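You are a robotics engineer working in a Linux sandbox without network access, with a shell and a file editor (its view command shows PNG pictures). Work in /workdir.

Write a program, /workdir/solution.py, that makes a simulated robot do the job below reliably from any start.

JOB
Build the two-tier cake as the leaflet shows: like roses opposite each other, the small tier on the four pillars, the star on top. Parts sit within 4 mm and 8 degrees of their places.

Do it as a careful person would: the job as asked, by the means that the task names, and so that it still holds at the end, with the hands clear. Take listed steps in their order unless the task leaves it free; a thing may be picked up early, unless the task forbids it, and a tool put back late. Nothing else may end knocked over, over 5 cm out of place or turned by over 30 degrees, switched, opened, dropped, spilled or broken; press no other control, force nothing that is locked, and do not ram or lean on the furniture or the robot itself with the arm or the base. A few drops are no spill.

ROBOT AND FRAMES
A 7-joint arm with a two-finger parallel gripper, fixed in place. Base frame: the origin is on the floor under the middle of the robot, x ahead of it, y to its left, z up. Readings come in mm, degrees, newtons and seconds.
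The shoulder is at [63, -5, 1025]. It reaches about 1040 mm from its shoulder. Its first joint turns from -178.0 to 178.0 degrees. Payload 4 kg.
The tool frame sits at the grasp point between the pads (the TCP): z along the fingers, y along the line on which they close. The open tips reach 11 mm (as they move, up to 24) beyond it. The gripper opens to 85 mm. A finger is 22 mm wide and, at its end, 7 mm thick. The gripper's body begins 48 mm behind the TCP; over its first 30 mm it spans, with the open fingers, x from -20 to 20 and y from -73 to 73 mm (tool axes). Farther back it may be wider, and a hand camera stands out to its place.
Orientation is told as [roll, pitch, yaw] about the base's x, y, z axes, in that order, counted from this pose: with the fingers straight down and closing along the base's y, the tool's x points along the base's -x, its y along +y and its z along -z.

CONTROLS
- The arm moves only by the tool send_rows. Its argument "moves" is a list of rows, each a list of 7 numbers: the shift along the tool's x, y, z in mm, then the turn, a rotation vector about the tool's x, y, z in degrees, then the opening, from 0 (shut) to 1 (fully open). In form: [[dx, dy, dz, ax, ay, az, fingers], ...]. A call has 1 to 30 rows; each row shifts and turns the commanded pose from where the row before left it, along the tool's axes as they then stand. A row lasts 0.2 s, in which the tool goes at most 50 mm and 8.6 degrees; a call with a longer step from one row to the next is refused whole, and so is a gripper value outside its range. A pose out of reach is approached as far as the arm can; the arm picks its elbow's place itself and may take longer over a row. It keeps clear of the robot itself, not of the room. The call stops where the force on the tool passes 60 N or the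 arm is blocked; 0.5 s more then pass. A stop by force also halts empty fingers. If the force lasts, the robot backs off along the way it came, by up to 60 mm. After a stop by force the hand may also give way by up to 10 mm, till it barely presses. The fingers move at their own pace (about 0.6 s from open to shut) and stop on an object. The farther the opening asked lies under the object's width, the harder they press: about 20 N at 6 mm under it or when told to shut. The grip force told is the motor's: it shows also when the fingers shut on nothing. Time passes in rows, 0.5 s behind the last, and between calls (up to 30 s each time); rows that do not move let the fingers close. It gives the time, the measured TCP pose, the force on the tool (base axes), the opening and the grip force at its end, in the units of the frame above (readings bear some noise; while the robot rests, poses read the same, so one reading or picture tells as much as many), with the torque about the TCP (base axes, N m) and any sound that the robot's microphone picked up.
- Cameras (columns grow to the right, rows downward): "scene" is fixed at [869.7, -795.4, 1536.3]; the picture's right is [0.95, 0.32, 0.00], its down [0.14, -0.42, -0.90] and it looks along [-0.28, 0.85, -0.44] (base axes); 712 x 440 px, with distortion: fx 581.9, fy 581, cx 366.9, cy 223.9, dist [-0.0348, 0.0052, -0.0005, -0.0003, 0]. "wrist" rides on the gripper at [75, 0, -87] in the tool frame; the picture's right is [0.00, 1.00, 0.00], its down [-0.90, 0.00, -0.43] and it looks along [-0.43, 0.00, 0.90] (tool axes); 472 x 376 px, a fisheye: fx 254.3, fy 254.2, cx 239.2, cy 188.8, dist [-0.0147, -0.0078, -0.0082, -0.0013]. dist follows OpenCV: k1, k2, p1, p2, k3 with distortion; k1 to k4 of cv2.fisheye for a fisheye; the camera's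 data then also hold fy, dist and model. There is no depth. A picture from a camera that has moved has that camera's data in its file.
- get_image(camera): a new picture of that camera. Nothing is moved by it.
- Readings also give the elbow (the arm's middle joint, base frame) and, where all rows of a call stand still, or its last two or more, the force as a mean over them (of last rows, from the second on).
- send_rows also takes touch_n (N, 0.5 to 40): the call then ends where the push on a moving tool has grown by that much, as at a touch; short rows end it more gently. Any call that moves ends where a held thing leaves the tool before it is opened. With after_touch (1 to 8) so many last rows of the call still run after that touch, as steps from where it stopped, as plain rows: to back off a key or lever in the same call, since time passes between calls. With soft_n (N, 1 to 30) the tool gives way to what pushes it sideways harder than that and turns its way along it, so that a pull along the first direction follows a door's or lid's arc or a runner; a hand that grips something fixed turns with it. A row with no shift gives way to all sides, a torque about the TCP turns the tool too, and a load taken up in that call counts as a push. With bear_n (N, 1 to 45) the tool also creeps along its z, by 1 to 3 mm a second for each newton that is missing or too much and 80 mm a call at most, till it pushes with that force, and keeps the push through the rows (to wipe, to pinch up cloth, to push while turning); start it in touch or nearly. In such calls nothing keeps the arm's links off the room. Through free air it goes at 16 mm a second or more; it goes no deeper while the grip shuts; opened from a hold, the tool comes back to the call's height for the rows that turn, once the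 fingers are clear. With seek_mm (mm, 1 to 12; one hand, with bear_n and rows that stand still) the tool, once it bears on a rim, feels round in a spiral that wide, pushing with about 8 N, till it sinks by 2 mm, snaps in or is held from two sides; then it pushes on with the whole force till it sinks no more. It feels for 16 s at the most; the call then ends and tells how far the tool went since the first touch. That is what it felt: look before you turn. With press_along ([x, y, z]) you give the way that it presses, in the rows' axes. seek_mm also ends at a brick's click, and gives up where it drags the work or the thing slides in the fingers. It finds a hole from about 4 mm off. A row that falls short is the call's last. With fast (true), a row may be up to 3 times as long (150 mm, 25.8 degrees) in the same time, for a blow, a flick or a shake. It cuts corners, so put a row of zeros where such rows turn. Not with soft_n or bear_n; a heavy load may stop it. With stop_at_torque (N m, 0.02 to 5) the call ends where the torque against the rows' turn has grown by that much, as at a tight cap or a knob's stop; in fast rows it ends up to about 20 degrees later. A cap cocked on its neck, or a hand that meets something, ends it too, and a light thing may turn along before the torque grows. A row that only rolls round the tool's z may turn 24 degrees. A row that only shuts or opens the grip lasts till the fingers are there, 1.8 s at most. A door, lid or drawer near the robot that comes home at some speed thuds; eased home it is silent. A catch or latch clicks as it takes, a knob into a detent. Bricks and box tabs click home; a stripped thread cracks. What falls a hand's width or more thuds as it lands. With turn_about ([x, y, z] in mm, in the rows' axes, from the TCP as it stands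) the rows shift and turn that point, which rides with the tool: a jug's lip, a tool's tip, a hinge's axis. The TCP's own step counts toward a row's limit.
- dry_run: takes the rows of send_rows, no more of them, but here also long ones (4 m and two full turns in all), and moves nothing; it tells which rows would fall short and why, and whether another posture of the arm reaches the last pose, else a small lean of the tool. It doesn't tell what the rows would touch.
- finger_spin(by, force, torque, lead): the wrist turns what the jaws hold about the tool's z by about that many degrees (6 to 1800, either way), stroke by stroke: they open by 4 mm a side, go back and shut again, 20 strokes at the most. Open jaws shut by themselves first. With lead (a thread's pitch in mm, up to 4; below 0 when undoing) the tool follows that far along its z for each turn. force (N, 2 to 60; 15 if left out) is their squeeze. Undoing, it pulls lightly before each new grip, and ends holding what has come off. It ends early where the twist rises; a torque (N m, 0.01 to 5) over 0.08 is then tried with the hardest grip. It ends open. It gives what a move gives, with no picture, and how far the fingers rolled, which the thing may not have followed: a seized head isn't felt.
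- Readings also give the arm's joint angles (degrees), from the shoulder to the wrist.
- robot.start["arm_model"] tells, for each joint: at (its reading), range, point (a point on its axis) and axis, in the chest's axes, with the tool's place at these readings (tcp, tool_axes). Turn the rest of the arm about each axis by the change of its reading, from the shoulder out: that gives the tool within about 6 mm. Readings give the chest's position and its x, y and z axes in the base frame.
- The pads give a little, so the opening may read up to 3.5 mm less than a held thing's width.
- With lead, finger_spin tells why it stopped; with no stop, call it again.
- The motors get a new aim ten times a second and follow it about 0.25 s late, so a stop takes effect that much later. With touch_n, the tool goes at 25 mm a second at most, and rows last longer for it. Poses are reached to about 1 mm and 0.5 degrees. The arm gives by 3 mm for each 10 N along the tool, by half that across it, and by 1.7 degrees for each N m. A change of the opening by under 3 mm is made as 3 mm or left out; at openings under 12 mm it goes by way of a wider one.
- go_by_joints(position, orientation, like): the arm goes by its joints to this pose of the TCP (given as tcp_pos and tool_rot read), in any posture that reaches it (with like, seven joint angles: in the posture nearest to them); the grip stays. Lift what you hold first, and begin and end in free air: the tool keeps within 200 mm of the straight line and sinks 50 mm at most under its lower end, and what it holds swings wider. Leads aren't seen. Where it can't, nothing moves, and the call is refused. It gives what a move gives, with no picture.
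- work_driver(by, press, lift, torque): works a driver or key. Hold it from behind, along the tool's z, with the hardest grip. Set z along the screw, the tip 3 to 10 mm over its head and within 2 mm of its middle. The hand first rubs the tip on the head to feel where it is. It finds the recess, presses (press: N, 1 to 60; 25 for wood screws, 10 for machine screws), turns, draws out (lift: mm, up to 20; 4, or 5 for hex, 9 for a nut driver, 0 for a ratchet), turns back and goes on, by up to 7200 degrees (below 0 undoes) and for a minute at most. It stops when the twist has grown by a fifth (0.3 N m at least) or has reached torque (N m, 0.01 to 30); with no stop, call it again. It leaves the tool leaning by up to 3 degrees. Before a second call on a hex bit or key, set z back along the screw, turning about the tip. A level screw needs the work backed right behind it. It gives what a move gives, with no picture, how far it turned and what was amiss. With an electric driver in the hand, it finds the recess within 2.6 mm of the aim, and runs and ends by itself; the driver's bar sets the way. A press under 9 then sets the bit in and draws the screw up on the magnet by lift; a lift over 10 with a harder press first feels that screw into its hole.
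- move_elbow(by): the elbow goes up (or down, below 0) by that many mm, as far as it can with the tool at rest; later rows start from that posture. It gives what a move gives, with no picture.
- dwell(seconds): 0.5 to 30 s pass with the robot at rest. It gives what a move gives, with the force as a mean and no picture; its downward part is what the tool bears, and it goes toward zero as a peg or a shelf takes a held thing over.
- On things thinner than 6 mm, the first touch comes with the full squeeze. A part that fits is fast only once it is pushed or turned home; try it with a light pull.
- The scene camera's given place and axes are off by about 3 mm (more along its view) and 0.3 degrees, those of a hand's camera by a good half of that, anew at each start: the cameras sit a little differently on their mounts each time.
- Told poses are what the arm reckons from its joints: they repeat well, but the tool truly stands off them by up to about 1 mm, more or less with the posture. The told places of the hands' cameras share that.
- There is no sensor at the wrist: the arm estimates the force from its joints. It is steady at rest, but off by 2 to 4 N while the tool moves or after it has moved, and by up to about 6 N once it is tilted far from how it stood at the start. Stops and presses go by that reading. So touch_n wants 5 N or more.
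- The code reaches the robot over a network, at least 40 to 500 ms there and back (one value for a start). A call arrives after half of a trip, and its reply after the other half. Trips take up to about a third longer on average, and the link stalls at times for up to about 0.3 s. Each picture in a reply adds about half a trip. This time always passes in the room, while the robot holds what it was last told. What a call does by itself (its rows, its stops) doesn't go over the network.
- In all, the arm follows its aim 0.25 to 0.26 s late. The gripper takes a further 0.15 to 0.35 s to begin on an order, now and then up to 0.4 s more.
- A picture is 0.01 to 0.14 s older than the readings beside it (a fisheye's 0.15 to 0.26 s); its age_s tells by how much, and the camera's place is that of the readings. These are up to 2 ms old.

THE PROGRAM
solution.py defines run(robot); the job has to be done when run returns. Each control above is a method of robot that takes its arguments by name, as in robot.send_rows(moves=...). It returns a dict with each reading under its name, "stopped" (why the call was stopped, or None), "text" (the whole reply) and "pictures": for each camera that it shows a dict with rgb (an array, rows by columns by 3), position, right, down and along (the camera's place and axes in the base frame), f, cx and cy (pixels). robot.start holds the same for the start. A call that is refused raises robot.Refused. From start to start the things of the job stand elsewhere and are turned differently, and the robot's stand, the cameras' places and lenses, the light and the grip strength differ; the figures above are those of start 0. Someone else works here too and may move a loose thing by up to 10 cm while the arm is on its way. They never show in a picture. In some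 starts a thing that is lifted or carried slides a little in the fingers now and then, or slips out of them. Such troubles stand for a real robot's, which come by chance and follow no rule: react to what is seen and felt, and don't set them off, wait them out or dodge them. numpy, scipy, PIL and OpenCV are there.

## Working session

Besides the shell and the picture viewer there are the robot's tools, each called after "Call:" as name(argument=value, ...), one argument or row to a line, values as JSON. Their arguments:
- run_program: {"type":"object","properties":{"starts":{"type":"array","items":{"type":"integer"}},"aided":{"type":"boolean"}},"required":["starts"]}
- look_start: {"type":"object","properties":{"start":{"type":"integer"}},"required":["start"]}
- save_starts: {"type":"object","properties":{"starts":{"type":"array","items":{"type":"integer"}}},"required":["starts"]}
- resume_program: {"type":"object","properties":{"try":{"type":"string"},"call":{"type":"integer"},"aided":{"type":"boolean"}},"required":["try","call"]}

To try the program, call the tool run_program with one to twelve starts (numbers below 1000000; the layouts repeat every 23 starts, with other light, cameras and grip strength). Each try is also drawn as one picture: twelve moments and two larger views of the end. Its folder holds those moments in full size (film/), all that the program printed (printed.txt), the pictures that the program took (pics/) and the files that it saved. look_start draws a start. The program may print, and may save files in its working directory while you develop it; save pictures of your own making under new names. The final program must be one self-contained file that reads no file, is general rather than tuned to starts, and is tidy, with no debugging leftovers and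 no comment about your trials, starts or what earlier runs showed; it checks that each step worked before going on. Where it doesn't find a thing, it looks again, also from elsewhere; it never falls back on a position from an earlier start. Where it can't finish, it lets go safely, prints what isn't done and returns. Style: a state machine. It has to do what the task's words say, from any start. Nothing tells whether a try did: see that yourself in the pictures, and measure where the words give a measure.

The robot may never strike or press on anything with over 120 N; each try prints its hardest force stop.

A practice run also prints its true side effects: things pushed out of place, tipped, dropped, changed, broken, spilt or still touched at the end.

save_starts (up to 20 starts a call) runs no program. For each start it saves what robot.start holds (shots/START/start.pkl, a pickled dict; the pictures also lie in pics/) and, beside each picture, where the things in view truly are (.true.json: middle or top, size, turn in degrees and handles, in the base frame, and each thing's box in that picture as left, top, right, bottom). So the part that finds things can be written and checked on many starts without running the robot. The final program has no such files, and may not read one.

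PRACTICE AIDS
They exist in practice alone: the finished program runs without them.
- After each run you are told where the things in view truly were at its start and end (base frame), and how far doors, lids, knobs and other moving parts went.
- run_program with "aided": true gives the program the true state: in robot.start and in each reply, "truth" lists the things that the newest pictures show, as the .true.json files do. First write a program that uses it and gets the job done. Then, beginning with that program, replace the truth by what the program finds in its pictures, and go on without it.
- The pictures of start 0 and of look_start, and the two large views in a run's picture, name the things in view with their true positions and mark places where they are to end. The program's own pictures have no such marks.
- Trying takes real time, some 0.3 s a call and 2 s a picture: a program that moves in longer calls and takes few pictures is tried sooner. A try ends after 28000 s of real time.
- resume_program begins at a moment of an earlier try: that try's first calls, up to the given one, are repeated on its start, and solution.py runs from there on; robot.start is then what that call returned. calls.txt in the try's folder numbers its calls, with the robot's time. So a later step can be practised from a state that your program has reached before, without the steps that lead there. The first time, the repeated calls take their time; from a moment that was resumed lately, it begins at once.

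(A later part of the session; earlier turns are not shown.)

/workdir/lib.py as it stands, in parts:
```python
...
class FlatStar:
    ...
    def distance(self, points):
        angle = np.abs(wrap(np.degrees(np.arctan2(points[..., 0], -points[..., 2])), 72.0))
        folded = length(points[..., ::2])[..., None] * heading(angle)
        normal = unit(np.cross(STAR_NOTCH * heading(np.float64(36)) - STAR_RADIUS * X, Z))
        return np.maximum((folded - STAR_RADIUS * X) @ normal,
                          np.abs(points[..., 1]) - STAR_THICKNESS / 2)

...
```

Call:
run_program(
  starts=[111,94,97,100,86,89,69,70,72,73,75,76],
)

```text
start 111: the program ran to its end; ended at 763 s after 484 calls; force stops 0; side effects: none; picture: runs/071_start111/film.png
truly, at the start (base frame, mm): large cake tier middle [316.0, 309.0, 891.0], turned 138.0 degrees; small cake tier middle [115.0, 433.0, 921.0], turned -45.0 degrees; cake pillar middle [417.0, 130.0, 920.0], turned -45.0 degrees; pink sugar rose middle [450.0, 186.0, 863.0], turned -139.0 degrees; cake pillar middle [454.0, 93.0, 920.0], turned -45.0 degrees; pink sugar rose middle [552.0, 90.0, 863.0], turned -65.0 degrees; cake pillar middle [540.0, 9.0, 920.0], turned -45.0 degrees; yellow sugar rose middle [678.0, 89.0, 863.0], turned -175.0 degrees; cake pillar middle [576.0, -28.0, 920.0], turned -45.0 degrees; yellow sugar rose middle [498.0, 249.0, 859.0], turned 96.0 degrees; star topper middle [496.0, 49.0, 904.0], turned -45.0 degrees; fountain auger middle [592.0, -115.0, 928.0], turned -45.0 degrees; fountain column middle [655.0, -52.0, 930.0], turned -45.0 degrees
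truly, at the end (base frame, mm): large cake tier middle [316.0, 309.0, 891.0], turned 138.0 degrees; small cake tier middle [317.0, 309.0, 1006.0], turned -42.0 degrees; cake pillar middle [313.0, 376.0, 927.0], turned -14.0 degrees; pink sugar rose middle [369.0, 368.0, 926.0], turned -141.0 degrees; cake pillar middle [382.0, 313.0, 927.0], turned -11.0 degrees; pink sugar rose middle [264.0, 252.0, 926.0], turned -141.0 degrees; cake pillar middle [250.0, 306.0, 927.0], turned 55.0 degrees; yellow sugar rose middle [374.0, 256.0, 926.0], turned -128.0 degrees; cake pillar middle [319.0, 243.0, 927.0], turned -66.0 degrees; star topper middle [317.0, 310.0, 1034.0], turned -42.0 degrees; cake leaflet middle [577.0, 415.0, 983.0], turned -47.0 degrees
   call 98 stopped in row 16: the force on the tool changed by as much as was ask [] [-1.9, -0.6, 0.3]
   call 283 stopped in row 12: the force on the tool changed by as much as was ask [] [1.2, -3.3, 0.3]
   call 305 stopped in row 20: the force on the tool changed by as much as was ask [] [-1.7, -0.6, -0.3]
   call 325 stopped in row 25: the force on the tool changed by as much as was ask [] [-2.3, -1.8, 1.5]
The cake is built.

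start 94: the program ran to its end; ended at 835 s after 434 calls; force stops 0; side effects: none; picture: runs/071_start94/film.png
truly, at the start (base frame, mm): large cake tier middle [392.0, 418.0, 891.0], turned -50.0 degrees; small cake tier middle [185.0, 574.0, 921.0], turned -45.0 degrees; cake pillar middle [488.0, 271.0, 920.0], turned -45.0 degrees; pink sugar rose middle [634.0, 315.0, 863.0], turned -101.0 degrees; cake pillar middle [525.0, 235.0, 920.0], turned -45.0 degrees; pink sugar rose middle [759.0, 243.0, 863.0], turned -104.0 degrees; cake pillar middle [611.0, 151.0, 920.0], turned -45.0 degrees; yellow sugar rose middle [564.0, 66.0, 863.0], turned 29.0 degrees; cake pillar middle [646.0, 113.0, 920.0], turned -45.0 degrees; yellow sugar rose middle [587.0, 361.0, 859.0], turned -36.0 degrees; star topper middle [567.0, 190.0, 904.0], turned -45.0 degrees; fountain auger middle [663.0, 26.0, 928.0], turned -45.0 degrees; fountain column middle [726.0, 90.0, 930.0], turned -45.0 degrees
truly, at the end (base frame, mm): large cake tier middle [392.0, 418.0, 891.0], turned -50.0 degrees; small cake tier middle [392.0, 418.0, 1006.0], turned -50.0 degrees; cake pillar middle [397.0, 483.0, 927.0], turned -25.0 degrees; pink sugar rose middle [451.0, 467.0, 926.0], turned -165.0 degrees; cake pillar middle [457.0, 412.0, 927.0], turned -23.0 degrees; pink sugar rose middle [331.0, 367.0, 926.0], turned -141.0 degrees; cake pillar middle [326.0, 422.0, 927.0], turned 49.0 degrees; yellow sugar rose middle [443.0, 358.0, 926.0], turned -148.0 degrees; cake pillar middle [385.0, 352.0, 927.0], turned -81.0 degrees; star topper middle [392.0, 417.0, 1034.0], turned -50.0 degrees
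   call 272 stopped in row 11: the force on the tool changed by as much as was ask [] [4.2, -3.3, -1.1]
   call 273 stopped in row 14: the force on the tool changed by as much as was ask [] [1.0, -1.1, -1.0]
   call 312 stopped in row 25: the force on the tool changed by as much as was ask [] [-0.3, -1.8, 0.7]
The cake is built.

start 97: the program ran to its end; ended at 1022 s after 602 calls; force stops 0; side effects: none; picture: runs/071_start97/film.png
truly, at the start (base frame, mm): large cake tier middle [317.0, 351.0, 891.0], turned -39.0 degrees; small cake tier middle [115.0, 503.0, 921.0], turned -45.0 degrees; cake pillar middle [417.0, 201.0, 920.0], turned -45.0 degrees; pink sugar rose middle [659.0, 127.0, 863.0], turned -160.0 degrees; cake pillar middle [454.0, 164.0, 920.0], turned -45.0 degrees; pink sugar rose middle [457.0, 232.0, 863.0], turned 83.0 degrees; cake pillar middle [540.0, 80.0, 920.0], turned -45.0 degrees; yellow sugar rose middle [382.0, 88.0, 863.0], turned -177.0 degrees; cake pillar middle [576.0, 42.0, 920.0], turned -45.0 degrees; yellow sugar rose middle [656.0, 230.0, 859.0], turned 173.0 degrees; star topper middle [496.0, 120.0, 904.0], turned -45.0 degrees; cake leaflet middle [530.0, 537.0, 983.0], turned -38.0 degrees
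truly, at the end (base frame, mm): large cake tier middle [317.0, 351.0, 891.0], turned -39.0 degrees; small cake tier middle [316.0, 351.0, 1006.0], turned -40.0 degrees; pink sugar rose middle [269.0, 291.0, 926.0], turned -99.0 degrees; cake pillar middle [384.0, 358.0, 927.0], turned -18.0 degrees; pink sugar rose middle [367.0, 411.0, 926.0], turned -164.0 degrees; cake pillar middle [252.0, 344.0, 927.0], turned 70.0 degrees; cake pillar middle [324.0, 286.0, 927.0], turned -70.0 degrees; yellow sugar rose middle [378.0, 302.0, 926.0], turned -135.0 degrees; star topper middle [316.0, 352.0, 1034.0], turned -39.0 degrees; cake leaflet middle [530.0, 537.0, 983.0], turned -38.0 degrees
front pink rose: the part has moved
front pink rose: the part is not where it was
   call 317 stopped in row 5: the force on the tool changed by as much as was aske [] [2.0, -1.6, -2.7]
   call 318 stopped in row 11: the force on the tool changed by as much as was ask [] [-0.2, -2.4, -0.3]
   call 340 stopped in row 15: the force on the tool changed by as much as was ask [] [0.3, -1.0, -2.4]
small tier: the fingers press the plate with 4.8 N
   call 463 stopped in row 9: the held thing left the tool; the commanded pose is  [] [2.4, -3.5, -2.4]
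The cake is built.

start 100: the program ran to its end; ended at 746 s after 445 calls; force stops 0; side effects: none; picture: runs/071_start100/film.png
truly, at the start (base frame, mm): large cake tier middle [412.0, 223.0, 891.0], turned -135.0 degrees; small cake tier middle [221.0, 397.0, 921.0], turned -45.0 degrees; cake pillar middle [523.0, 95.0, 920.0], turned -45.0 degrees; pink sugar rose middle [496.0, 37.0, 880.0], turned -45.0 degrees; cake pillar middle [560.0, 58.0, 920.0], turned -45.0 degrees; pink sugar rose middle [654.0, -142.0, 864.0], turned -90.0 degrees; cake pillar middle [646.0, -26.0, 920.0], turned -45.0 degrees; yellow sugar rose middle [589.0, 140.0, 863.0], turned 81.0 degrees; cake pillar middle [682.0, -64.0, 920.0], turned -45.0 degrees; yellow sugar rose middle [687.0, 92.0, 863.0], turned 43.0 degrees; star topper middle [602.0, 14.0, 904.0], turned -45.0 degrees
truly, at the end (base frame, mm): large cake tier middle [412.0, 223.0, 891.0], turned -135.0 degrees; small cake tier middle [411.0, 224.0, 1006.0], turned -44.0 degrees; pink sugar rose middle [467.0, 279.0, 926.0], turned -3.0 degrees; cake pillar middle [478.0, 223.0, 927.0], turned -18.0 degrees; pink sugar rose middle [357.0, 168.0, 926.0], turned 49.0 degrees; cake pillar middle [346.0, 222.0, 927.0], turned 64.0 degrees; cake pillar middle [413.0, 157.0, 927.0], turned -70.0 degrees; yellow sugar rose middle [468.0, 168.0, 926.0], turned -170.0 degrees; star topper middle [411.0, 222.0, 1034.0], turned -44.0 degrees; cake leaflet middle [678.0, 398.0, 983.0], turned -49.0 degrees
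   call 196 stopped in row 13: the force on the tool changed by as much as was ask [] [2.2, -0.4, 1.0]
   call 434 stopped in row 16: the force on the tool changed by as much as was ask [] [0.2, -0.4, 0.9]
   call 435 stopped in row 3: the force on the tool changed by as much as was aske [] [0.9, -0.2, 1.2]
   call 436 stopped in row 2: the force on the tool changed by as much as was aske [] [1.2, -0.6, 0.6]
   call 437 stopped in row 1: the force on the tool changed by as much as was aske [] [0.1, 0.4, -0.4]
   call 438 stopped in row 1: the force on the tool changed by as much as was aske [] [-0.5, 0.9, 0.5]
   call 439 stopped in row 1: the force on the tool changed by as much as was aske [] [-0.5, 0.5, -0.6]
The cake is built.

start 86: the program ran to its end; ended at 1299 s after 843 calls; force stops 0; side effects: none; picture: runs/071_start86/film.png
truly, at the start (base frame, mm): large cake tier middle [381.0, 440.0, 891.0], turned -50.0 degrees; small cake tier middle [185.0, 574.0, 921.0], turned -45.0 degrees; cake pillar middle [488.0, 271.0, 920.0], turned -45.0 degrees; pink sugar rose middle [504.0, 316.0, 863.0], turned 44.0 degrees; cake pillar middle [525.0, 235.0, 920.0], turned -45.0 degrees; pink sugar rose middle [670.0, 179.0, 863.0], turned 149.0 degrees; cake pillar middle [611.0, 151.0, 920.0], turned -45.0 degrees; yellow sugar rose middle [677.0, 363.0, 863.0], turned 171.0 degrees; cake pillar middle [646.0, 113.0, 920.0], turned -45.0 degrees; yellow sugar rose middle [606.0, 254.0, 859.0], turned 87.0 degrees; star topper middle [567.0, 190.0, 904.0], turned -45.0 degrees; fountain auger middle [663.0, 26.0, 928.0], turned -45.0 degrees; fountain column middle [726.0, 90.0, 930.0], turned -45.0 degrees
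truly, at the end (base frame, mm): large cake tier middle [381.0, 440.0, 891.0], turned -50.0 degrees; small cake tier middle [185.0, 574.0, 921.0], turned -45.0 degrees; cake pillar middle [488.0, 271.0, 920.0], turned -45.0 degrees; pink sugar rose middle [441.0, 490.0, 926.0], turned -90.0 degrees; cake pillar middle [525.0, 235.0, 920.0], turned -45.0 degrees; pink sugar rose middle [670.0, 179.0, 863.0], turned 149.0 degrees; cake pillar middle [611.0, 151.0, 920.0], turned -45.0 degrees; yellow sugar rose middle [1003.0, 225.0, 863.0], turned 172.0 degrees; cake pillar middle [646.0, 113.0, 920.0], turned -45.0 degrees; yellow sugar rose middle [331.0, 500.0, 926.0], turned 15.0 degrees; star topper middle [567.0, 190.0, 904.0], turned -45.0 degrees
   call 65 stopped in row 8: the force on the tool changed by as much as was aske [] [-0.6, 1.6, 2.4]
   call 96 stopped in row 13: the force on the tool changed by as much as was ask [] [3.0, 0.3, 1.7]
   call 127 stopped in row 22: the held thing left the tool; the commanded pose is [] [-0.9, 1.8, 1.5]
left yellow rose: the arm did not arrive (stopped in row 22: the held thing left the tool; the commanded pose is now the measured one)
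   call 169 stopped in row 6: the held thing left the tool; the commanded pose is  [] [-0.5, 1.9, 0.5]
left yellow rose: the arm did not arrive (stopped in row 6: the held thing left the tool; the commanded pose is now the measured one)
right yellow rose: no such part is in sight
right yellow rose: no such part is in sight
right yellow rose: no such part is in sight
right yellow rose: no such part is in sight
right yellow rose: no such part is in sight
right yellow rose: no such part is in sight
right yellow rose: no such part is in sight
right yellow rose: no such part is in sight
right yellow rose: no such part is in sight
right yellow rose: no such part is in sight
right yellow rose: no such part is in sight
Not done: right yellow rose, front pink rose, back left pillar, back right pillar, front left pillar, front right pillar, small tier, star

start 89: the program ran to its end; ended at 849 s after 476 calls; force stops 0; side effects: none; picture: runs/071_start89/film.png
truly, at the start (base frame, mm): large cake tier middle [324.0, 388.0, 891.0], turned -42.0 degrees; small cake tier middle [115.0, 503.0, 921.0], turned -45.0 degrees; cake pillar middle [417.0, 201.0, 920.0], turned -45.0 degrees; pink sugar rose middle [627.0, 193.0, 863.0], turned 147.0 degrees; cake pillar middle [454.0, 164.0, 920.0], turned -45.0 degrees; pink sugar rose middle [507.0, 324.0, 863.0], turned 154.0 degrees; cake pillar middle [540.0, 80.0, 920.0], turned -45.0 degrees; yellow sugar rose middle [416.0, 58.0, 863.0], turned -152.0 degrees; cake pillar middle [576.0, 42.0, 920.0], turned -45.0 degrees; yellow sugar rose middle [465.0, 240.0, 859.0], turned -38.0 degrees; star topper middle [496.0, 120.0, 904.0], turned -45.0 degrees; fountain auger middle [592.0, -45.0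, 928.0], turned -45.0 degrees; fountain column middle [655.0, 19.0, 930.0], turned -45.0 degrees; fountain basin middle [739.0, -107.0, 868.0], turned -45.0 degrees
truly, at the end (base frame, mm): large cake tier middle [324.0, 388.0, 891.0], turned -41.0 degrees; small cake tier middle [326.0, 388.0, 1006.0], turned -41.0 degrees; cake pillar middle [320.0, 454.0, 927.0], turned -13.0 degrees; pink sugar rose middle [273.0, 329.0, 926.0], turned -111.0 degrees; cake pillar middle [390.0, 392.0, 927.0], turned -14.0 degrees; cake pillar middle [258.0, 384.0, 927.0], turned 58.0 degrees; yellow sugar rose middle [383.0, 337.0, 926.0], turned -129.0 degrees; cake pillar middle [328.0, 322.0, 927.0], turned -75.0 degrees; yellow sugar rose middle [266.0, 440.0, 926.0], turned 5.0 degrees; star topper middle [327.0, 388.0, 1034.0], turned -41.0 degrees; cake leaflet middle [519.0, 564.0, 983.0], turned -40.0 degrees
   call 98 stopped in row 12: the force on the tool changed by as much as was ask [] [1.2, 1.8, 0.2]
   call 99 stopped in row 5: the force on the tool changed by as much as was aske [] [-0.8, 1.1, 0.6]
   call 163 stopped in row 18: the force on the tool changed by as much as was ask [] [0.5, 0.4, 1.5]
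   call 224 stopped in row 13: the force on the tool changed by as much as was ask [] [-3.0, 3.9, 1.1]
   call 225 stopped in row 2: the force on the tool changed by as much as was aske [] [-1.8, 1.3, 1.2]
   call 226 stopped in row 2: the force on the tool changed by as much as was aske [] [-2.1, -0.4, 0.8]
   call 227 stopped in row 2: the force on the tool changed by as much as was aske [] [-2.0, 0.5, 1.8]
   call 228 stopped in row 2: the force on the tool changed by as much as was aske [] [-1.9, -0.2, -0.3]
   call 229 stopped in row 2: the force on the tool changed by as much as was aske [] [0.6, -1.3, 0.4]
   call 289 stopped in row 10: the force on the tool changed by as much as was ask [] [0.2, 0.9, 0.1]
   call 290 stopped in row 4: the force on the tool changed by as much as was aske [] [0.1, 1.1, 0.4]
   call 291 stopped in row 3: the force on the tool changed by as much as was aske [] [1.2, 1.8, 1.1]
   call 292 stopped in row 8: the force on the tool changed by as much as was aske [] [-1.5, 0.6, -0.4]
   call 313 stopped in row 25: the force on the tool changed by as much as was ask [] [2.3, 3.3, 1.9]
The cake is built.

start 69: the program ran to its end; ended at 896 s after 504 calls; force stops 0; side effects: none; picture: runs/071_start69/film.png
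truly, at the start (base frame, mm): large cake tier middle [472.0, 375.0, 891.0], turned -41.0 degrees; small cake tier middle [256.0, 503.0, 921.0], turned -45.0 degrees; cake pillar middle [559.0, 201.0, 920.0], turned -45.0 degrees; pink sugar rose middle [568.0, 54.0, 863.0], turned -121.0 degrees; cake pillar middle [595.0, 164.0, 920.0], turned -45.0 degrees; pink sugar rose middle [688.0, 231.0, 863.0], turned -135.0 degrees; cake pillar middle [682.0, 80.0, 920.0], turned -45.0 degrees; yellow sugar rose middle [714.0, 163.0, 863.0], turned 116.0 degrees; cake pillar middle [717.0, 42.0, 920.0], turned -45.0 degrees; yellow sugar rose middle [659.0, 16.0, 880.0], turned -45.0 degrees; star topper middle [638.0, 120.0, 904.0], turned -45.0 degrees
truly, at the end (base frame, mm): large cake tier middle [472.0, 375.0, 891.0], turned -41.0 degrees; small cake tier middle [472.0, 374.0, 1006.0], turned -41.0 degrees; pink sugar rose middle [421.0, 315.0, 926.0], turned -142.0 degrees; cake pillar middle [537.0, 379.0, 927.0], turned -20.0 degrees; cake pillar middle [406.0, 370.0, 927.0], turned 59.0 degrees; cake pillar middle [476.0, 309.0, 927.0], turned -2.0 degrees; yellow sugar rose middle [530.0, 324.0, 926.0], turned -15.0 degrees; star topper middle [472.0, 373.0, 1034.0], turned -42.0 degrees
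   call 191 stopped in row 12: the force on the tool changed by as much as was ask [] [-0.1, -1.1, 1.0]
   call 192 stopped in row 4: the force on the tool changed by as much as was aske [] [0.1, -0.9, 0.3]
   call 193 stopped in row 6: the force on the tool changed by as much as was aske [] [3.0, 0.9, -1.0]
   call 319 stopped in row 25: the force on the tool changed by as much as was ask [] [-0.1, -0.1, 0.1]
   call 320 stopped in row 2: the force on the tool changed by as much as was aske [] [-0.5, -0.5, 0.4]
small tier: the fingers press the plate with 4.4 N
   call 401 stopped in row 8: the held thing left the tool; the commanded pose is  [] [-2.0, 3.3, 4.3]
The cake is built.

start 70: the program ran to its end; ended at 866 s after 445 calls; force stops 0; side effects: none; picture: runs/071_start70/film.png
truly, at the start (base frame, mm): large cake tier middle [304.0, 404.0, 891.0], turned 135.0 degrees; small cake tier middle [115.0, 574.0, 921.0], turned -45.0 degrees; cake pillar middle [417.0, 271.0, 920.0], turned -45.0 degrees; pink sugar rose middle [639.0, 239.0, 863.0], turned 112.0 degrees; cake pillar middle [454.0, 235.0, 920.0], turned -45.0 degrees; pink sugar rose middle [558.0, 313.0, 863.0], turned 113.0 degrees; cake pillar middle [540.0, 151.0, 920.0], turned -45.0 degrees; yellow sugar rose middle [540.0, 220.0, 863.0], turned 34.0 degrees; cake pillar middle [576.0, 113.0, 920.0], turned -45.0 degrees; yellow sugar rose middle [529.0, 396.0, 859.0], turned 45.0 degrees; star topper middle [496.0, 191.0, 904.0], turned -45.0 degrees; fountain auger middle [592.0, 26.0, 928.0], turned -45.0 degrees; fountain column middle [656.0, 90.0, 930.0], turned -45.0 degrees
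truly, at the end (base frame, mm): large cake tier middle [304.0, 404.0, 891.0], turned 135.0 degrees; small cake tier middle [304.0, 404.0, 1006.0], turned -45.0 degrees; cake pillar middle [303.0, 470.0, 927.0], turned -27.0 degrees; pink sugar rose middle [250.0, 348.0, 926.0], turned 170.0 degrees; cake pillar middle [371.0, 405.0, 927.0], turned -24.0 degrees; pink sugar rose middle [359.0, 459.0, 926.0], turned -38.0 degrees; cake pillar middle [239.0, 404.0, 927.0], turned 59.0 degrees; yellow sugar rose middle [361.0, 350.0, 926.0], turned 95.0 degrees; cake pillar middle [305.0, 338.0, 927.0], turned -77.0 degrees; star topper middle [304.0, 405.0, 1034.0], turned -45.0 degrees; cake leaflet middle [533.0, 594.0, 983.0], turned -43.0 degrees
   call 196 stopped in row 13: the force on the tool changed by as much as was ask [] [-3.4, 2.2, -0.5]
   call 197 stopped in row 3: the force on the tool changed by as much as was aske [] [-3.6, 1.6, 0.0]
   call 198 stopped in row 2: the force on the tool changed by as much as was aske [] [-3.7, 0.8, 0.0]
   call 199 stopped in row 2: the force on the tool changed by as much as was aske [] [-2.4, 0.7, 0.6]
   call 200 stopped in row 4: the force on the tool changed by as much as was aske [] [-0.3, 0.3, -0.9]
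The cake is built.

start 72: the program ran to its end; ended at 798 s after 471 calls; force stops 0; side effects: none; picture: runs/071_start72/film.png
truly, at the start (base frame, mm): large cake tier middle [329.0, 367.0, 891.0], turned -49.0 degrees; small cake tier middle [150.0, 539.0, 921.0], turned -45.0 degrees; cake pillar middle [453.0, 236.0, 920.0], turned -45.0 degrees; pink sugar rose middle [565.0, -23.0, 863.0], turned 47.0 degrees; cake pillar middle [489.0, 199.0, 920.0], turned -45.0 degrees; pink sugar rose middle [510.0, 48.0, 859.0], turned -128.0 degrees; cake pillar middle [576.0, 115.0, 920.0], turned -45.0 degrees; yellow sugar rose middle [563.0, 281.0, 863.0], turned -161.0 degrees; cake pillar middle [611.0, 78.0, 920.0], turned -45.0 degrees; yellow sugar rose middle [641.0, 233.0, 863.0], turned 81.0 degrees; star topper middle [532.0, 155.0, 904.0], turned -45.0 degrees; fountain auger middle [627.0, -9.0, 928.0], turned -45.0 degrees; fountain column middle [691.0, 54.0, 930.0], turned -45.0 degrees
truly, at the end (base frame, mm): large cake tier middle [329.0, 367.0, 891.0], turned -49.0 degrees; small cake tier middle [330.0, 367.0, 1006.0], turned -49.0 degrees; cake pillar middle [334.0, 433.0, 927.0], turned -24.0 degrees; pink sugar rose middle [269.0, 316.0, 926.0], turned -144.0 degrees; pink sugar rose middle [388.0, 419.0, 926.0], turned 16.0 degrees; cake pillar middle [263.0, 373.0, 927.0], turned 59.0 degrees; yellow sugar rose middle [278.0, 426.0, 926.0], turned -118.0 degrees; cake pillar middle [325.0, 301.0, 927.0], turned -75.0 degrees; star topper middle [330.0, 366.0, 1034.0], turned -49.0 degrees; cake leaflet middle [510.0, 575.0, 983.0], turned -54.0 degrees
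   call 363 stopped in row 23: the force on the tool changed by as much as was ask [] [-0.2, 2.6, -1.9]
The cake is built.

start 73: the program ran to its end; ended at 678 s after 430 calls; force stops 0; side effects: none; picture: runs/071_start73/film.png
truly, at the start (base frame, mm): large cake tier middle [459.0, 266.0, 891.0], turned -47.0 degrees; small cake tier middle [221.0, 397.0, 921.0], turned -45.0 degrees; cake pillar middle [523.0, 95.0, 920.0], turned -45.0 degrees; pink sugar rose middle [737.0, 147.0, 863.0], turned -26.0 degrees; cake pillar middle [560.0, 58.0, 920.0], turned -45.0 degrees; pink sugar rose middle [826.0, 87.0, 863.0], turned 122.0 degrees; cake pillar middle [646.0, -26.0, 920.0], turned -45.0 degrees; yellow sugar rose middle [604.0, 174.0, 863.0], turned 159.0 degrees; cake pillar middle [682.0, -64.0, 920.0], turned -45.0 degrees; yellow sugar rose middle [716.0, 8.0, 859.0], turned -145.0 degrees; star topper middle [602.0, 14.0, 904.0], turned -45.0 degrees
truly, at the end (base frame, mm): large cake tier middle [459.0, 266.0, 891.0], turned -47.0 degrees; small cake tier middle [459.0, 265.0, 1006.0], turned -46.0 degrees; cake pillar middle [525.0, 263.0, 927.0], turned -17.0 degrees; pink sugar rose middle [403.0, 212.0, 926.0], turned -142.0 degrees; cake pillar middle [393.0, 268.0, 927.0], turned 61.0 degrees; cake pillar middle [457.0, 199.0, 927.0], turned -72.0 degrees; yellow sugar rose middle [513.0, 209.0, 926.0], turned 163.0 degrees; star topper middle [460.0, 265.0, 1034.0], turned -47.0 degrees; cake leaflet middle [634.0, 452.0, 983.0], turned -48.0 degrees
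   call 251 stopped in row 12: the force on the tool changed by as much as was ask [] [-1.8, -1.2, -0.3]
The cake is built.

start 75: the program ran to its end; ended at 948 s after 527 calls; force stops 0; side effects: none; picture: runs/071_start75/film.png
truly, at the start (base frame, mm): large cake tier middle [457.0, 378.0, 891.0], turned -41.0 degrees; small cake tier middle [256.0, 503.0, 921.0], turned -45.0 degrees; cake pillar middle [559.0, 201.0, 920.0], turned -45.0 degrees; pink sugar rose middle [750.0, 178.0, 863.0], turned -8.0 degrees; cake pillar middle [595.0, 164.0, 920.0], turned -45.0 degrees; pink sugar rose middle [654.0, 304.0, 863.0], turned 129.0 degrees; cake pillar middle [682.0, 80.0, 920.0], turned -45.0 degrees; yellow sugar rose middle [718.0, 249.0, 863.0], turned -75.0 degrees; cake pillar middle [717.0, 42.0, 920.0], turned -45.0 degrees; yellow sugar rose middle [615.0, 241.0, 859.0], turned -37.0 degrees; star topper middle [638.0, 120.0, 904.0], turned -45.0 degrees
truly, at the end (base frame, mm): large cake tier middle [457.0, 378.0, 891.0], turned -41.0 degrees; small cake tier middle [457.0, 378.0, 1006.0], turned -42.0 degrees; pink sugar rose middle [405.0, 319.0, 926.0], turned 132.0 degrees; cake pillar middle [523.0, 382.0, 927.0], turned -20.0 degrees; cake pillar middle [391.0, 373.0, 927.0], turned 68.0 degrees; yellow sugar rose middle [516.0, 327.0, 926.0], turned 109.0 degrees; cake pillar middle [462.0, 312.0, 927.0], turned -6.0 degrees; star topper middle [458.0, 378.0, 1034.0], turned -42.0 degrees
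front pink rose: the part has moved
front pink rose: the part is not where it was
The cake is built.

start 76: the program ran to its end; ended at 1047 s after 630 calls; force stops 0; side effects: none; picture: runs/071_start76/film.png
truly, at the start (base frame, mm): large cake tier middle [391.0, 284.0, 891.0], turned -38.0 degrees; small cake tier middle [185.0, 433.0, 921.0], turned -45.0 degrees; cake pillar middle [488.0, 130.0, 920.0], turned -45.0 degrees; pink sugar rose middle [672.0, 3.0, 863.0], turned 23.0 degrees; cake pillar middle [525.0, 93.0, 920.0], turned -45.0 degrees; pink sugar rose middle [615.0, -99.0, 863.0], turned -31.0 degrees; cake pillar middle [611.0, 9.0, 920.0], turned -45.0 degrees; yellow sugar rose middle [741.0, 125.0, 863.0], turned -66.0 degrees; cake pillar middle [646.0, -28.0, 920.0], turned -45.0 degrees; yellow sugar rose middle [596.0, 238.0, 859.0], turned -26.0 degrees; star topper middle [567.0, 49.0, 904.0], turned -45.0 degrees
truly, at the end (base frame, mm): large cake tier middle [391.0, 284.0, 891.0], turned -38.0 degrees; small cake tier middle [391.0, 285.0, 1006.0], turned -38.0 degrees; cake pillar middle [383.0, 349.0, 927.0], turned -8.0 degrees; cake pillar middle [456.0, 291.0, 927.0], turned -16.0 degrees; pink sugar rose middle [343.0, 222.0, 926.0], turned 148.0 degrees; cake pillar middle [325.0, 276.0, 927.0], turned 73.0 degrees; yellow sugar rose middle [452.0, 235.0, 926.0], turned -179.0 degrees; cake pillar middle [398.0, 218.0, 927.0], turned -72.0 degrees; star topper middle [391.0, 284.0, 1034.0], turned -38.0 degrees; cake leaflet middle [607.0, 455.0, 983.0], turned -50.0 degrees
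front pink rose: the fingers shut to 19.2 mm
The cake is built.
```

```bash
cd /workdir && grep -v '^ *\(tilt\|score\|seated\|depth\|stem\)' runs/071_start86/notes.txt | cut -c1-190 | head -50; for d in runs/071_*; do echo "== $d"; grep -E 'Wedge\(|closed|settled|  hold |small tier:|seat ' $d/notes.txt | sed -e 's/Wedge(angle=//; s/np.float64//g; s/the fingers press the plate with//' | cut -c1-90 | tr -s ' ' | tr '\n' '|' | cut -c1-700; echo; done
```

```text
/survey c0 v0-10 cpu6 t68.3 
back pink rose/choose c40 v10-10 cpu0 t68.3 
back pink rose/find c40 v10-13 cpu1 t90.6 [-116.5   42.5   13.3] tilt 88
      cost 8.6 20 31.0
back pink rose/pick c53 v13-14 cpu19 t128.7 hold [ 0.  0. 28.] ax [0.0, -1.0, 0.0] w 15.1
         call 65 stopped in row 8: the force on the tool changed by as much as was aske [] [-0.6, 1.6, 2.4]
back pink rose/lay c62 v14-14 cpu1 t144.6 
back pink rose/choose c68 v14-14 cpu0 t144.6 
back pink rose/find c68 v14-17 cpu1 t166.0 [ 56.1 143.4  13.3] tilt 89
      cost 2.4 26.0 37.0
back pink rose/pick c81 v17-18 cpu1 t185.7 hold [-3.  0. 19.] ax [0.47, 0.0, 0.88] w 25.2
      elbow 47
         call 96 stopped in row 13: the force on the tool changed by as much as was ask [] [3.0, 0.3, 1.7]
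back pink rose/insert c90 v18-20 cpu1 t205.8 
back pink rose/check c100 v20-21 cpu0 t210.2 
left yellow rose/choose c103 v21-21 cpu0 t210.2 
left yellow rose/find c103 v21-24 cpu1 t232.2 [-4.7 78.9 13.3] tilt 71
      cost 1.9 26.0 37.0
left yellow rose/pick c116 v24-25 cpu5 t255.0 hold [ 0.  0. 20.] ax [-0.97, 0.0, 0.26] w 26.0
         call 127 stopped in row 22: the held thing left the tool; the commanded pose is [] [-0.9, 1.8, 1.5]
left yellow rose/lay c125 v25-25 cpu1 t261.6 hold [ 0.  0. 20.] ax [-0.97, 0.0, 0.26] w 0.0
      left yellow rose: the arm did not arrive (stopped in row 22: the held thing left the tool; the commanded pose is now the measured one)
left yellow rose/recover c127 v25-25 cpu0 t263.0 
left yellow rose/choose c128 v25-25 cpu0 t263.0 
      elbow 42
left yellow rose/find c128 v25-32 cpu2 t305.7 [-51.3 210.   13.3] tilt 89
      cost 2.3 26.0 37.0
left yellow rose/pick c158 v32-33 cpu7 t330.8 hold [ 0.  0. 20.] ax [-1.0, 0.0, 0.0] w 25.2
         call 169 stopped in row 6: the held thing left the tool; the commanded pose is  [] [-0.5, 1.9, 0.5]
left yellow rose/lay c167 v33-33 cpu1 t334.6 hold [ 0.  0. 20.] ax [-1.0, 0.0, 0.0] w 0.0
      left yellow rose: the arm did not arrive (stopped in row 6: the held thing left the tool; the commanded pose is now the measured one)
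left yellow rose/recover c169 v33-33 cpu0 t336.2 
left yellow rose/choose c170 v33-33 cpu0 t336.2 
left yellow rose/find c170 v33-40 cpu2 t376.5 [ 69.7 272.4  13.3] tilt 91
      cost 3.9 26.0 37.0
left yellow rose/pick c199 v40-41 cpu10 t405.0 hold [ 0.  0. 23.] ax [-1.0, 0.0, 0.0] w 25.2
left yellow rose/lay c208 v41-41 cpu1 t415.6 
left yellow rose/choose c213 v41-41 cpu0 t415.6 
left yellow rose/find c213 v41-44 cpu1 t434.4 [ -0.  121.2  13.3] tilt 89
      cost 3.3 26.0 37.0
left yellow rose/pick c226 v44-45 cpu1 t453.8 hold [-3.  0. 19.] ax [0.47, 0.0, 0.88] w 25.2
      elbow 76
left yellow rose/insert c235 v45-47 cpu1 t472.7 
left yellow rose/check c244 v47-48 cpu0 t477.2 
right yellow rose/choose c247 v48-48 cpu0 t477.2 
right yellow rose/find c247 v48-61 cpu4 t547.6 
      right yellow rose: no such part is in sight
right yellow rose/recover c300 v61-61 cpu0 t552.6 
right yellow rose/choose c301 v61-61 cpu0 t552.6 
right yellow rose/find c301 v61-74 cpu5 t621.3 
== runs/071_start100
 (339.0), offset=53, side=1) False -44| closed 13.0 9.9 6.8| settled 9.9 5.8| closed 14.5 9.9 8.5| settled 9.6 8.0| hold [226.4 406.4 954.6] 14.7 0.52 8.2 9.9| hold [ 413.1 229.1 1044.5] 15.2 0.6 8.3 9.9| hold [ 415.8 228.3 1040.7] 15.3 0.6 8.2 9.9| seat [ 0.6 -0.4 -0.2] 0.1 0.54|

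== runs/071_start111
 (222.0), offset=27, side=1) True -42| closed 13.0 9.1 6.9| settled 9.1 5.8| closed 14.5 5.1 10.1| settled 5.1 9.9| hold [120. 429.8 969.3] 3.8 0.49 10.8 5.1| hold [ 320. 307.7 1049.3] 4.3 0.44 10.2 5.1| hold [ 317.4 309.2 1028.6] 4.4 0.46 10.8 5.1| seat [ 1.2 -0.4 0.1] 0.1 0.5|

== runs/071_start69
 (324.0), offset=-19, side=1) False -41| closed 13.0 8.7 4.3| settled 8.4 3.4| closed 14.5 8.7 5.5| settled 8.7 4.4| small tier: 4.4 N| (324.0), offset=-19, side=1) False -41| closed 13.0 3.9 12.4| settled 4.5 12.6| hold [252.4 512. 971.1] 1.7 0.58 12.4 4.5| hold [ 467.9 381.1 1056. ] 2.3 0.55 13.1 4.5| hold [ 469.6 375.9 1026.9] 2.7 0.49 12.6 4.5| seat [ 0.1 -1.4 -0. ] 0.4 0.49|

== runs/071_start70
 (237.0), offset=-19, side=1) True -45| closed 13.0 4.5 10.5| settled 4.5 10.2| hold [119.5 575.8 968.3] 1.2 0.52 10.3 4.5| hold [ 308.2 404.7 1054.1] 1.2 0.5 11.0 4.5| hold [ 305.1 404.1 1023.8] 1.4 0.49 10.3 4.5| seat [-0. -0. 0.6] 0.1 0.5|

== runs/071_start72
 (237.0), offset=-19, side=1) True -49| closed 13.0 4.3 11.0| settled 4.3 10.4| hold [155. 540.8 967.7] 2.2 0.5 10.5 4.3| hold [ 331.9 369. 1054.1] 2.0 0.59 10.8 4.3| hold [ 330.3 368. 1024.2] 2.2 0.59 11.2 4.3| seat [1.5 0.2 0.5] 1.3 0.52|

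== runs/071_start73
 (333.0), offset=-11, side=1) False -47| closed 13.0 6.0 8.5| settled 6.0 9.1| hold [218.6 405.6 962.4] 7.4 0.53 9.3 6.0| hold [ 456.9 273.7 1049.4] 7.5 0.51 9.7 6.4| hold [ 458.7 269.2 1033. ] 7.5 0.48 10.3 6.4| seat [-0.1 -0.5 0.6] 0.3 0.47|

== runs/071_start75
 (318.0), offset=-27, side=1) False -41| closed 13.0 4.7 10.8| settled 4.7 10.9| hold [254.5 509.7 968. ] 2.6 0.59 11.3 4.7| hold [ 454.4 383.9 1051.7] 2.7 0.56 11.4 4.7| hold [ 457. 378.6 1026.5] 2.6 0.54 11.3 4.7| seat [-0. -0.4 -0.5] 0.1 0.55|

== runs/071_start76
 (342.0), offset=53, side=1) False -38| closed 13.0 6.0 9.8| settled 6.0 9.6| hold [189.1 437.9 962.8] 5.8 0.56 10.6 6.5| hold [ 393.6 291. 1038.1] 7.8 0.52 10.5 6.5| hold [ 392.9 286.9 1032.4] 7.9 0.54 10.3 6.5| seat [0.2 1. 0.1] 0.1 0.51|

== runs/071_start86

== runs/071_start89
 (228.0), offset=-27, side=1) True -41| closed 13.0 9.1 8.7| settled 8.7 7.2| hold [123.1 504.6 951. ] 16.0 0.57 9.1 9.7| hold [ 330.2 391.3 1047.2] 16.5 0.51 9.5 9.7| hold [ 333.9 390.2 1042. ] 16.1 0.54 9.9 9.7| seat [1.4 1. 0.3] 0.2 0.51|

== runs/071_start94
 (279.0), offset=11, side=-1) False 40| (330.0), offset=45, side=1) False -50| closed 13.0 8.3 11.3| settled 8.3 11.0| hold [187.4 582. 956. ] 12.9 0.54 10.4 8.3| hold [ 394.4 424. 1044.2] 13.4 0.52 10.8 8.3| hold [ 393.9 426.2 1039.7] 13.4 0.52 11.0 8.3| seat [0.1 0.3 0.5] 0.3 0.46|

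== runs/071_start97
 (222.0), offset=-36, side=1) True -39| closed 13.0 8.8 5.9| settled 8.8 4.0| closed 14.5 9.2 4.6| settled 8.8 4.8| small tier: 4.8 N| (222.0), offset=-36, side=1) True -39| closed 13.0 5.2 9.6| settled 5.2 10.3| hold [120. 505.1 967.6] 3.0 0.54 10.5 5.2| hold [ 322.6 354.7 1048.8] 2.8 0.47 11.0 5.6| hold [ 317.9 351.8 1025.6] 3.0 0.49 10.7 5.6| seat [-1.3 0.3 -0.4] 0.0 0.5|
```

View /workdir/runs/071_start86/film.png

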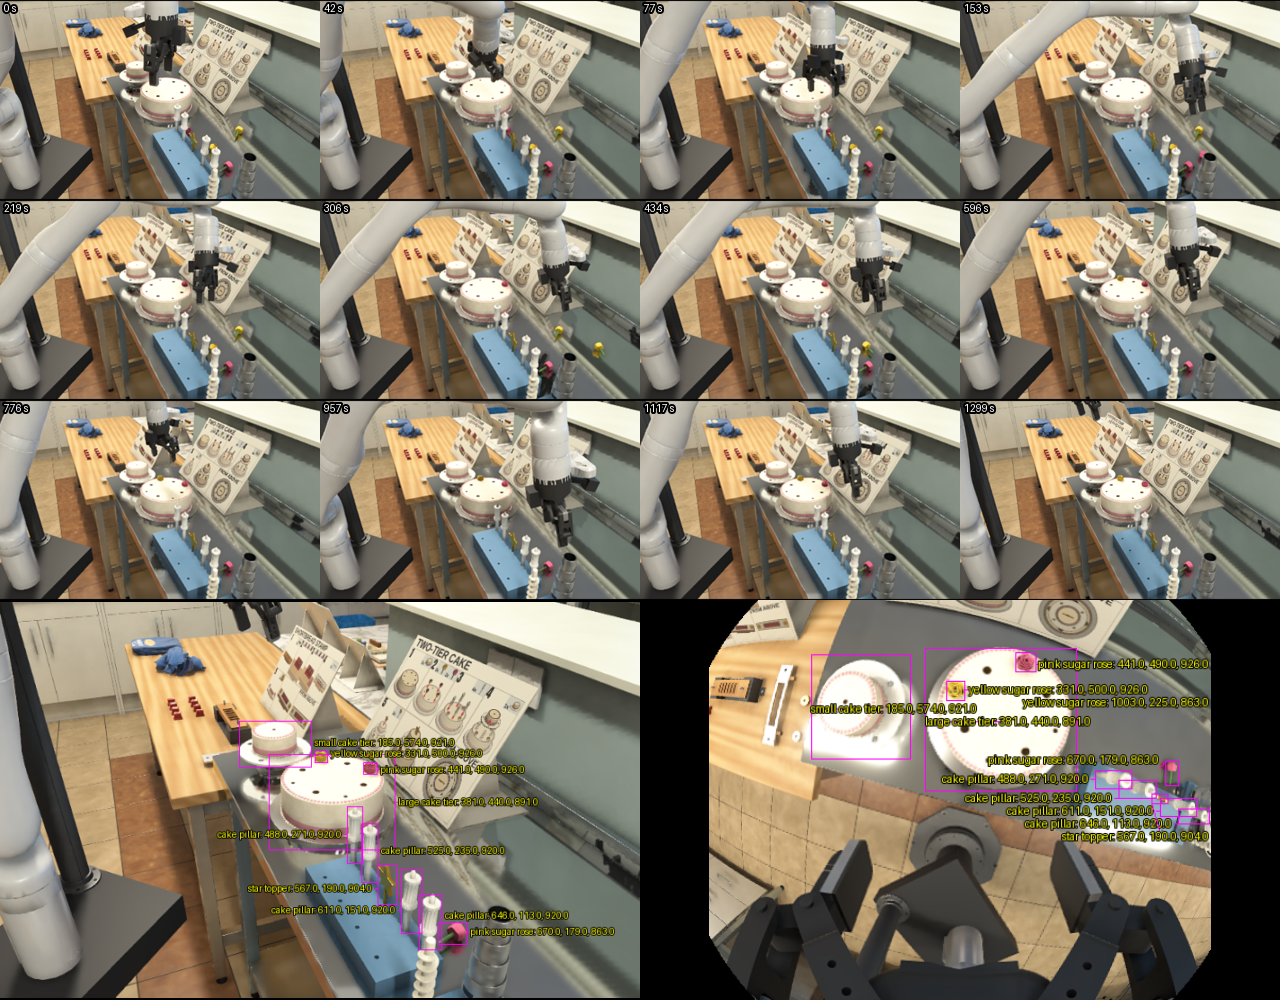

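```bash
cd /workdir && python3 mv.py 071_start86 119 128; echo; python3 mv.py 071_start86 161 170; echo; grep -h "held thing left" runs/05[1-3]_*/notes.txt runs/066_*/notes.txt runs/071_*/notes.txt | wc -l; for d in runs/04[2-9]_* runs/05[1-3]_* runs/071_*; do grep -A1 "call .*held thing left" $d/notes.txt 2>/dev/null | grep -E "/(lay|insert|pick)" | sed "s|^|$d |" | cut -c1-150; done; sed -n '/def ways(self/,/def home(self/p' src/g_plan.py
```

```text
119 n=7 t=243.6 p=[615.7,264.2,926.3] r=[9.6,4.2,169.5] F=[-0.8,2.0,1.8] w=36.8 g=0.1 None ["joints allow a turn about the tool's z of: [140.0,-240.0]"]
120 dwell n=0 {'seconds': 0.5} t=245.0 p=[615.7,264.1,926.2] r=[9.5,4.2,169.5] F=[-0.9,2.1,1.8] w=36.8 g=0.1 None
122 n=11 {'touch_n': 8} t=249.0 p=[618.2,255.9,882.0] r=[9.6,4.2,169.5] F=[1.1,0.6,2.2] w=36.8 g=0.1 None ["joints allow a turn about the tool's z of: [160.0,-240.0]"]
123 n=1 t=251.5 p=[618.2,256.3,882.3] r=[9.5,4.2,169.5] F=[0.5,1.1,2.0] w=26.0 g=33.1 None
124 n=1 t=252.7 p=[618.2,256.3,882.3] r=[9.5,4.2,169.5] F=[0.5,1.1,2.0] w=26.0 g=31.9 None
125 n=7 t=255.0 p=[615.4,264.4,926.5] r=[9.6,4.2,169.5] F=[0.4,0.6,-0.5] w=26.0 g=31.7 None ["joints allow a turn about the tool's z of: [140.0,-240.0]"]
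127 n=25 t=261.6 p=[704.5,278.3,914.0] r=[3.1,-13.6,-38.1] F=[-0.9,1.8,1.5] w=0.0 g=25.9 stopped in row 22: the held thing left the tool; the commanded pose is now the measure
128 dwell n=0 {'seconds': 0.5} t=263.0 p=[704.4,278.4,914.0] r=[3.1,-13.6,-38.2] F=[-0.4,1.8,2.3] w=0.0 g=25.8 None

161 n=11 t=319.6 p=[668.1,377.8,927.7] r=[9.4,0.7,-98.0] F=[-1.0,1.9,1.3] w=36.8 g=0.1 None ["joints allow a turn about the tool's z of: [230.0,-130.0]"]
162 dwell n=0 {'seconds': 0.5} t=321.1 p=[668.0,377.7,927.6] r=[9.3,0.7,-98.1] F=[-0.9,1.9,1.3] w=36.8 g=0.0 None
164 n=11 {'touch_n': 8} t=325.0 p=[675.5,377.6,882.7] r=[9.3,0.7,-98.1] F=[0.4,1.4,2.1] w=36.8 g=0.0 None ["joints allow a turn about the tool's z of: [240.0,-130.0]"]
165 n=1 t=327.3 p=[675.5,377.6,883.2] r=[9.3,0.7,-98.1] F=[0.4,1.4,2.2] w=25.2 g=32.1 None
166 n=1 t=328.5 p=[675.6,377.6,883.2] r=[9.3,0.7,-98.1] F=[0.5,1.4,2.2] w=25.2 g=31.6 None
167 n=7 t=330.8 p=[668.1,377.8,927.8] r=[9.3,0.7,-98.1] F=[0.0,0.9,-1.5] w=25.2 g=31.4 None ["joints allow a turn about the tool's z of: [230.0,-130.0]"]
169 n=11 t=334.6 p=[663.0,325.8,921.2] r=[3.4,-2.3,-68.4] F=[-0.5,1.9,0.5] w=0.0 g=25.7 stopped in row 6: the held thing left the tool; the commanded pose is now the measured 
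170 dwell n=0 {'seconds': 0.5} t=336.2 p=[663.0,325.8,921.5] r=[3.5,-2.3,-68.5] F=[-0.6,1.9,0.5] w=0.0 g=26.2 None

12
runs/045_start12 front pink rose/pick c261 v62-63 cpu6 t444.6 hold [ 0.  0. 28.] ax [-0.33, 0.89, -0.31] w 3.5
runs/051_start67 left yellow rose/lay c249 v48-48 cpu1 t504.2 hold [-27.    0.   14.8] ax [0.97, 0.0, 0.26] w 0.0
runs/053_start48 right yellow rose/pick c200 v39-40 cpu13 t358.3 
runs/071_start86 left yellow rose/lay c125 v25-25 cpu1 t261.6 hold [ 0.  0. 20.] ax [-0.97, 0.0, 0.26] w 0.0
runs/071_start86 left yellow rose/lay c167 v33-33 cpu1 t334.6 hold [ 0.  0. 20.] ax [-1.0, 0.0, 0.0] w 0.0
    def ways(self, start, goal):
        """Curves from start to goal, the most direct first."""
        joints = self.kinematics.solve(*stacked([start, goal]))[0]
        distance = length(goal.p - start.p)
        inward = -self.kinematics.outward((start.p + goal.p) / 2)
        for rise, pull, (early, late) in itertools.product(
                (0, 50, 110, 180, 270), (0, 110, -110), ((0, 1), (0.25, 0.75), (0.5, 1), (0, 0.5))):
            count = int(8 + (distance + 2 * rise) / 12 + np.abs(joints[1] - joints[0]).max() / 4)
            t = np.linspace(0, 1, count)[:, None]
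            top = max(start.p[2], goal.p[2]) + rise
            handles = [p + (top - p[2]) * Z * (rise > 0) + pull * inward for p in (start.p, goal.p)]
            places = ((1 - t) ** 3 * start.p + 3 * t * (1 - t) ** 2 * handles[0]
                      + 3 * t ** 2 * (1 - t) * handles[1] + t ** 3 * goal.p)
            share = np.clip((t - early) / (late - early), 0, 1)
            share = share ** 2 * (3 - 2 * share)
            if start.gap(goal)[1] < 25:
                whole = Rotation.from_matrix(start.R.T @ goal.R).as_rotvec()
                rotations = start.R @ Rotation.from_rotvec(share * whole).as_matrix()
            else:
                rotations = self.kinematics.tools(joints[0] + share * (joints[1] - joints[0]))[1]
            rotations[-1] = goal.R
            yield [Pose(p, R) for p, R in zip(places, rotations)]

    def route(self, start, goal, load):
        """A clear way from start (left out) to goal, or None."""
        ends = self.gaps([start, goal], self.arm.opening, load)
        for path in self.ways(start, goal):
            places, rotations = stacked(path)
            joints, strain = self.kinematics.solve(places, rotations)
            entered = np.isfinite(strain).argmax()
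            if (not np.isfinite(strain[entered:]).all()
                    or np.abs(np.diff(joints[entered:], axis=0)).max(initial=0) > 70):
                continue
            if (self.gaps(path, self.arm.opening, load) > wanted_gaps(places, ends)).all():
                return path[1:]
        return self.tight_route(start, goal, load)

    def tight_route(self, start, goal, load):
        """A way on which the arm swings by its joints, for places with little room; or None."""
        first, last = self.kinematics.solve(*stacked([start, goal]))[0]

        def curve(t, bends):
            return self.kinematics.tools(first + t * (last - first) + bends)

        path = self.bent_way(self.kinematics, curve, [0, -15, 0, 0, 0, 0, 0],
                             [6, 8, 3, 10, 10, 12, 25], self.arm.opening, load, 0.4)
        return path and path[:-1] + [goal]

    def bent_way(self, kinematics, curve, bend, spread, opening, load, leeway=0.0):
        """A way among the places and rotations curve(t, bends), or None.

        The bends at three of its points are searched for, that widely about bend. The way may
        fall short of the wanted gaps by the share leeway."""
        def rated(bends, count):
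            t = (1 - cos(np.linspace(0, 180, count)))[:, None] / 2
            shares = np.hstack([4 * t * (1 - t) ** 3, 6 * (t - t * t) ** 2, 4 * t ** 3 * (1 - t)])
            places, rotations = curve(t, shares @ bends)
            path = list(map(Pose, places, rotations))
            margins, gaps = kinematics.margins(places, rotations), self.gaps(path, opening, load)
            wanted = wanted_gaps(places, gaps[[0, -1]])
            cost = np.mean(np.logaddexp(0, [4 - margins, 2 + wanted - gaps]) ** 2, axis=1).sum()
            cost += length(np.diff(places, axis=0)).sum() / 150 + np.abs(bends[:, 3:]).sum() / 100
            clear = (margins.min() > min(margins[0] - 0.5, 0)
                     and (gaps > wanted - leeway * np.maximum(wanted, 0)).all())
            return cost, path[1:] if clear else None

        random, best = np.random.default_rng(0), [(np.inf, np.array([bend] * 3, float))]
        for index in range(14):
            middle = np.mean([bends for _, bends in best], axis=0)
            trials = middle + 0.85 ** index * random.normal(0, spread, (24,) + middle.shape)
            best = sorted(best + [(rated(bends, 24)[0], bends) for bends in (middle, *trials)],
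                          key=lambda entry: entry[0])[:4]
            path = rated(best[0][1], 80)[1] if index > 3 else None
            if path is not None:
                return path
        return None

    def home(self, towards=None):
```

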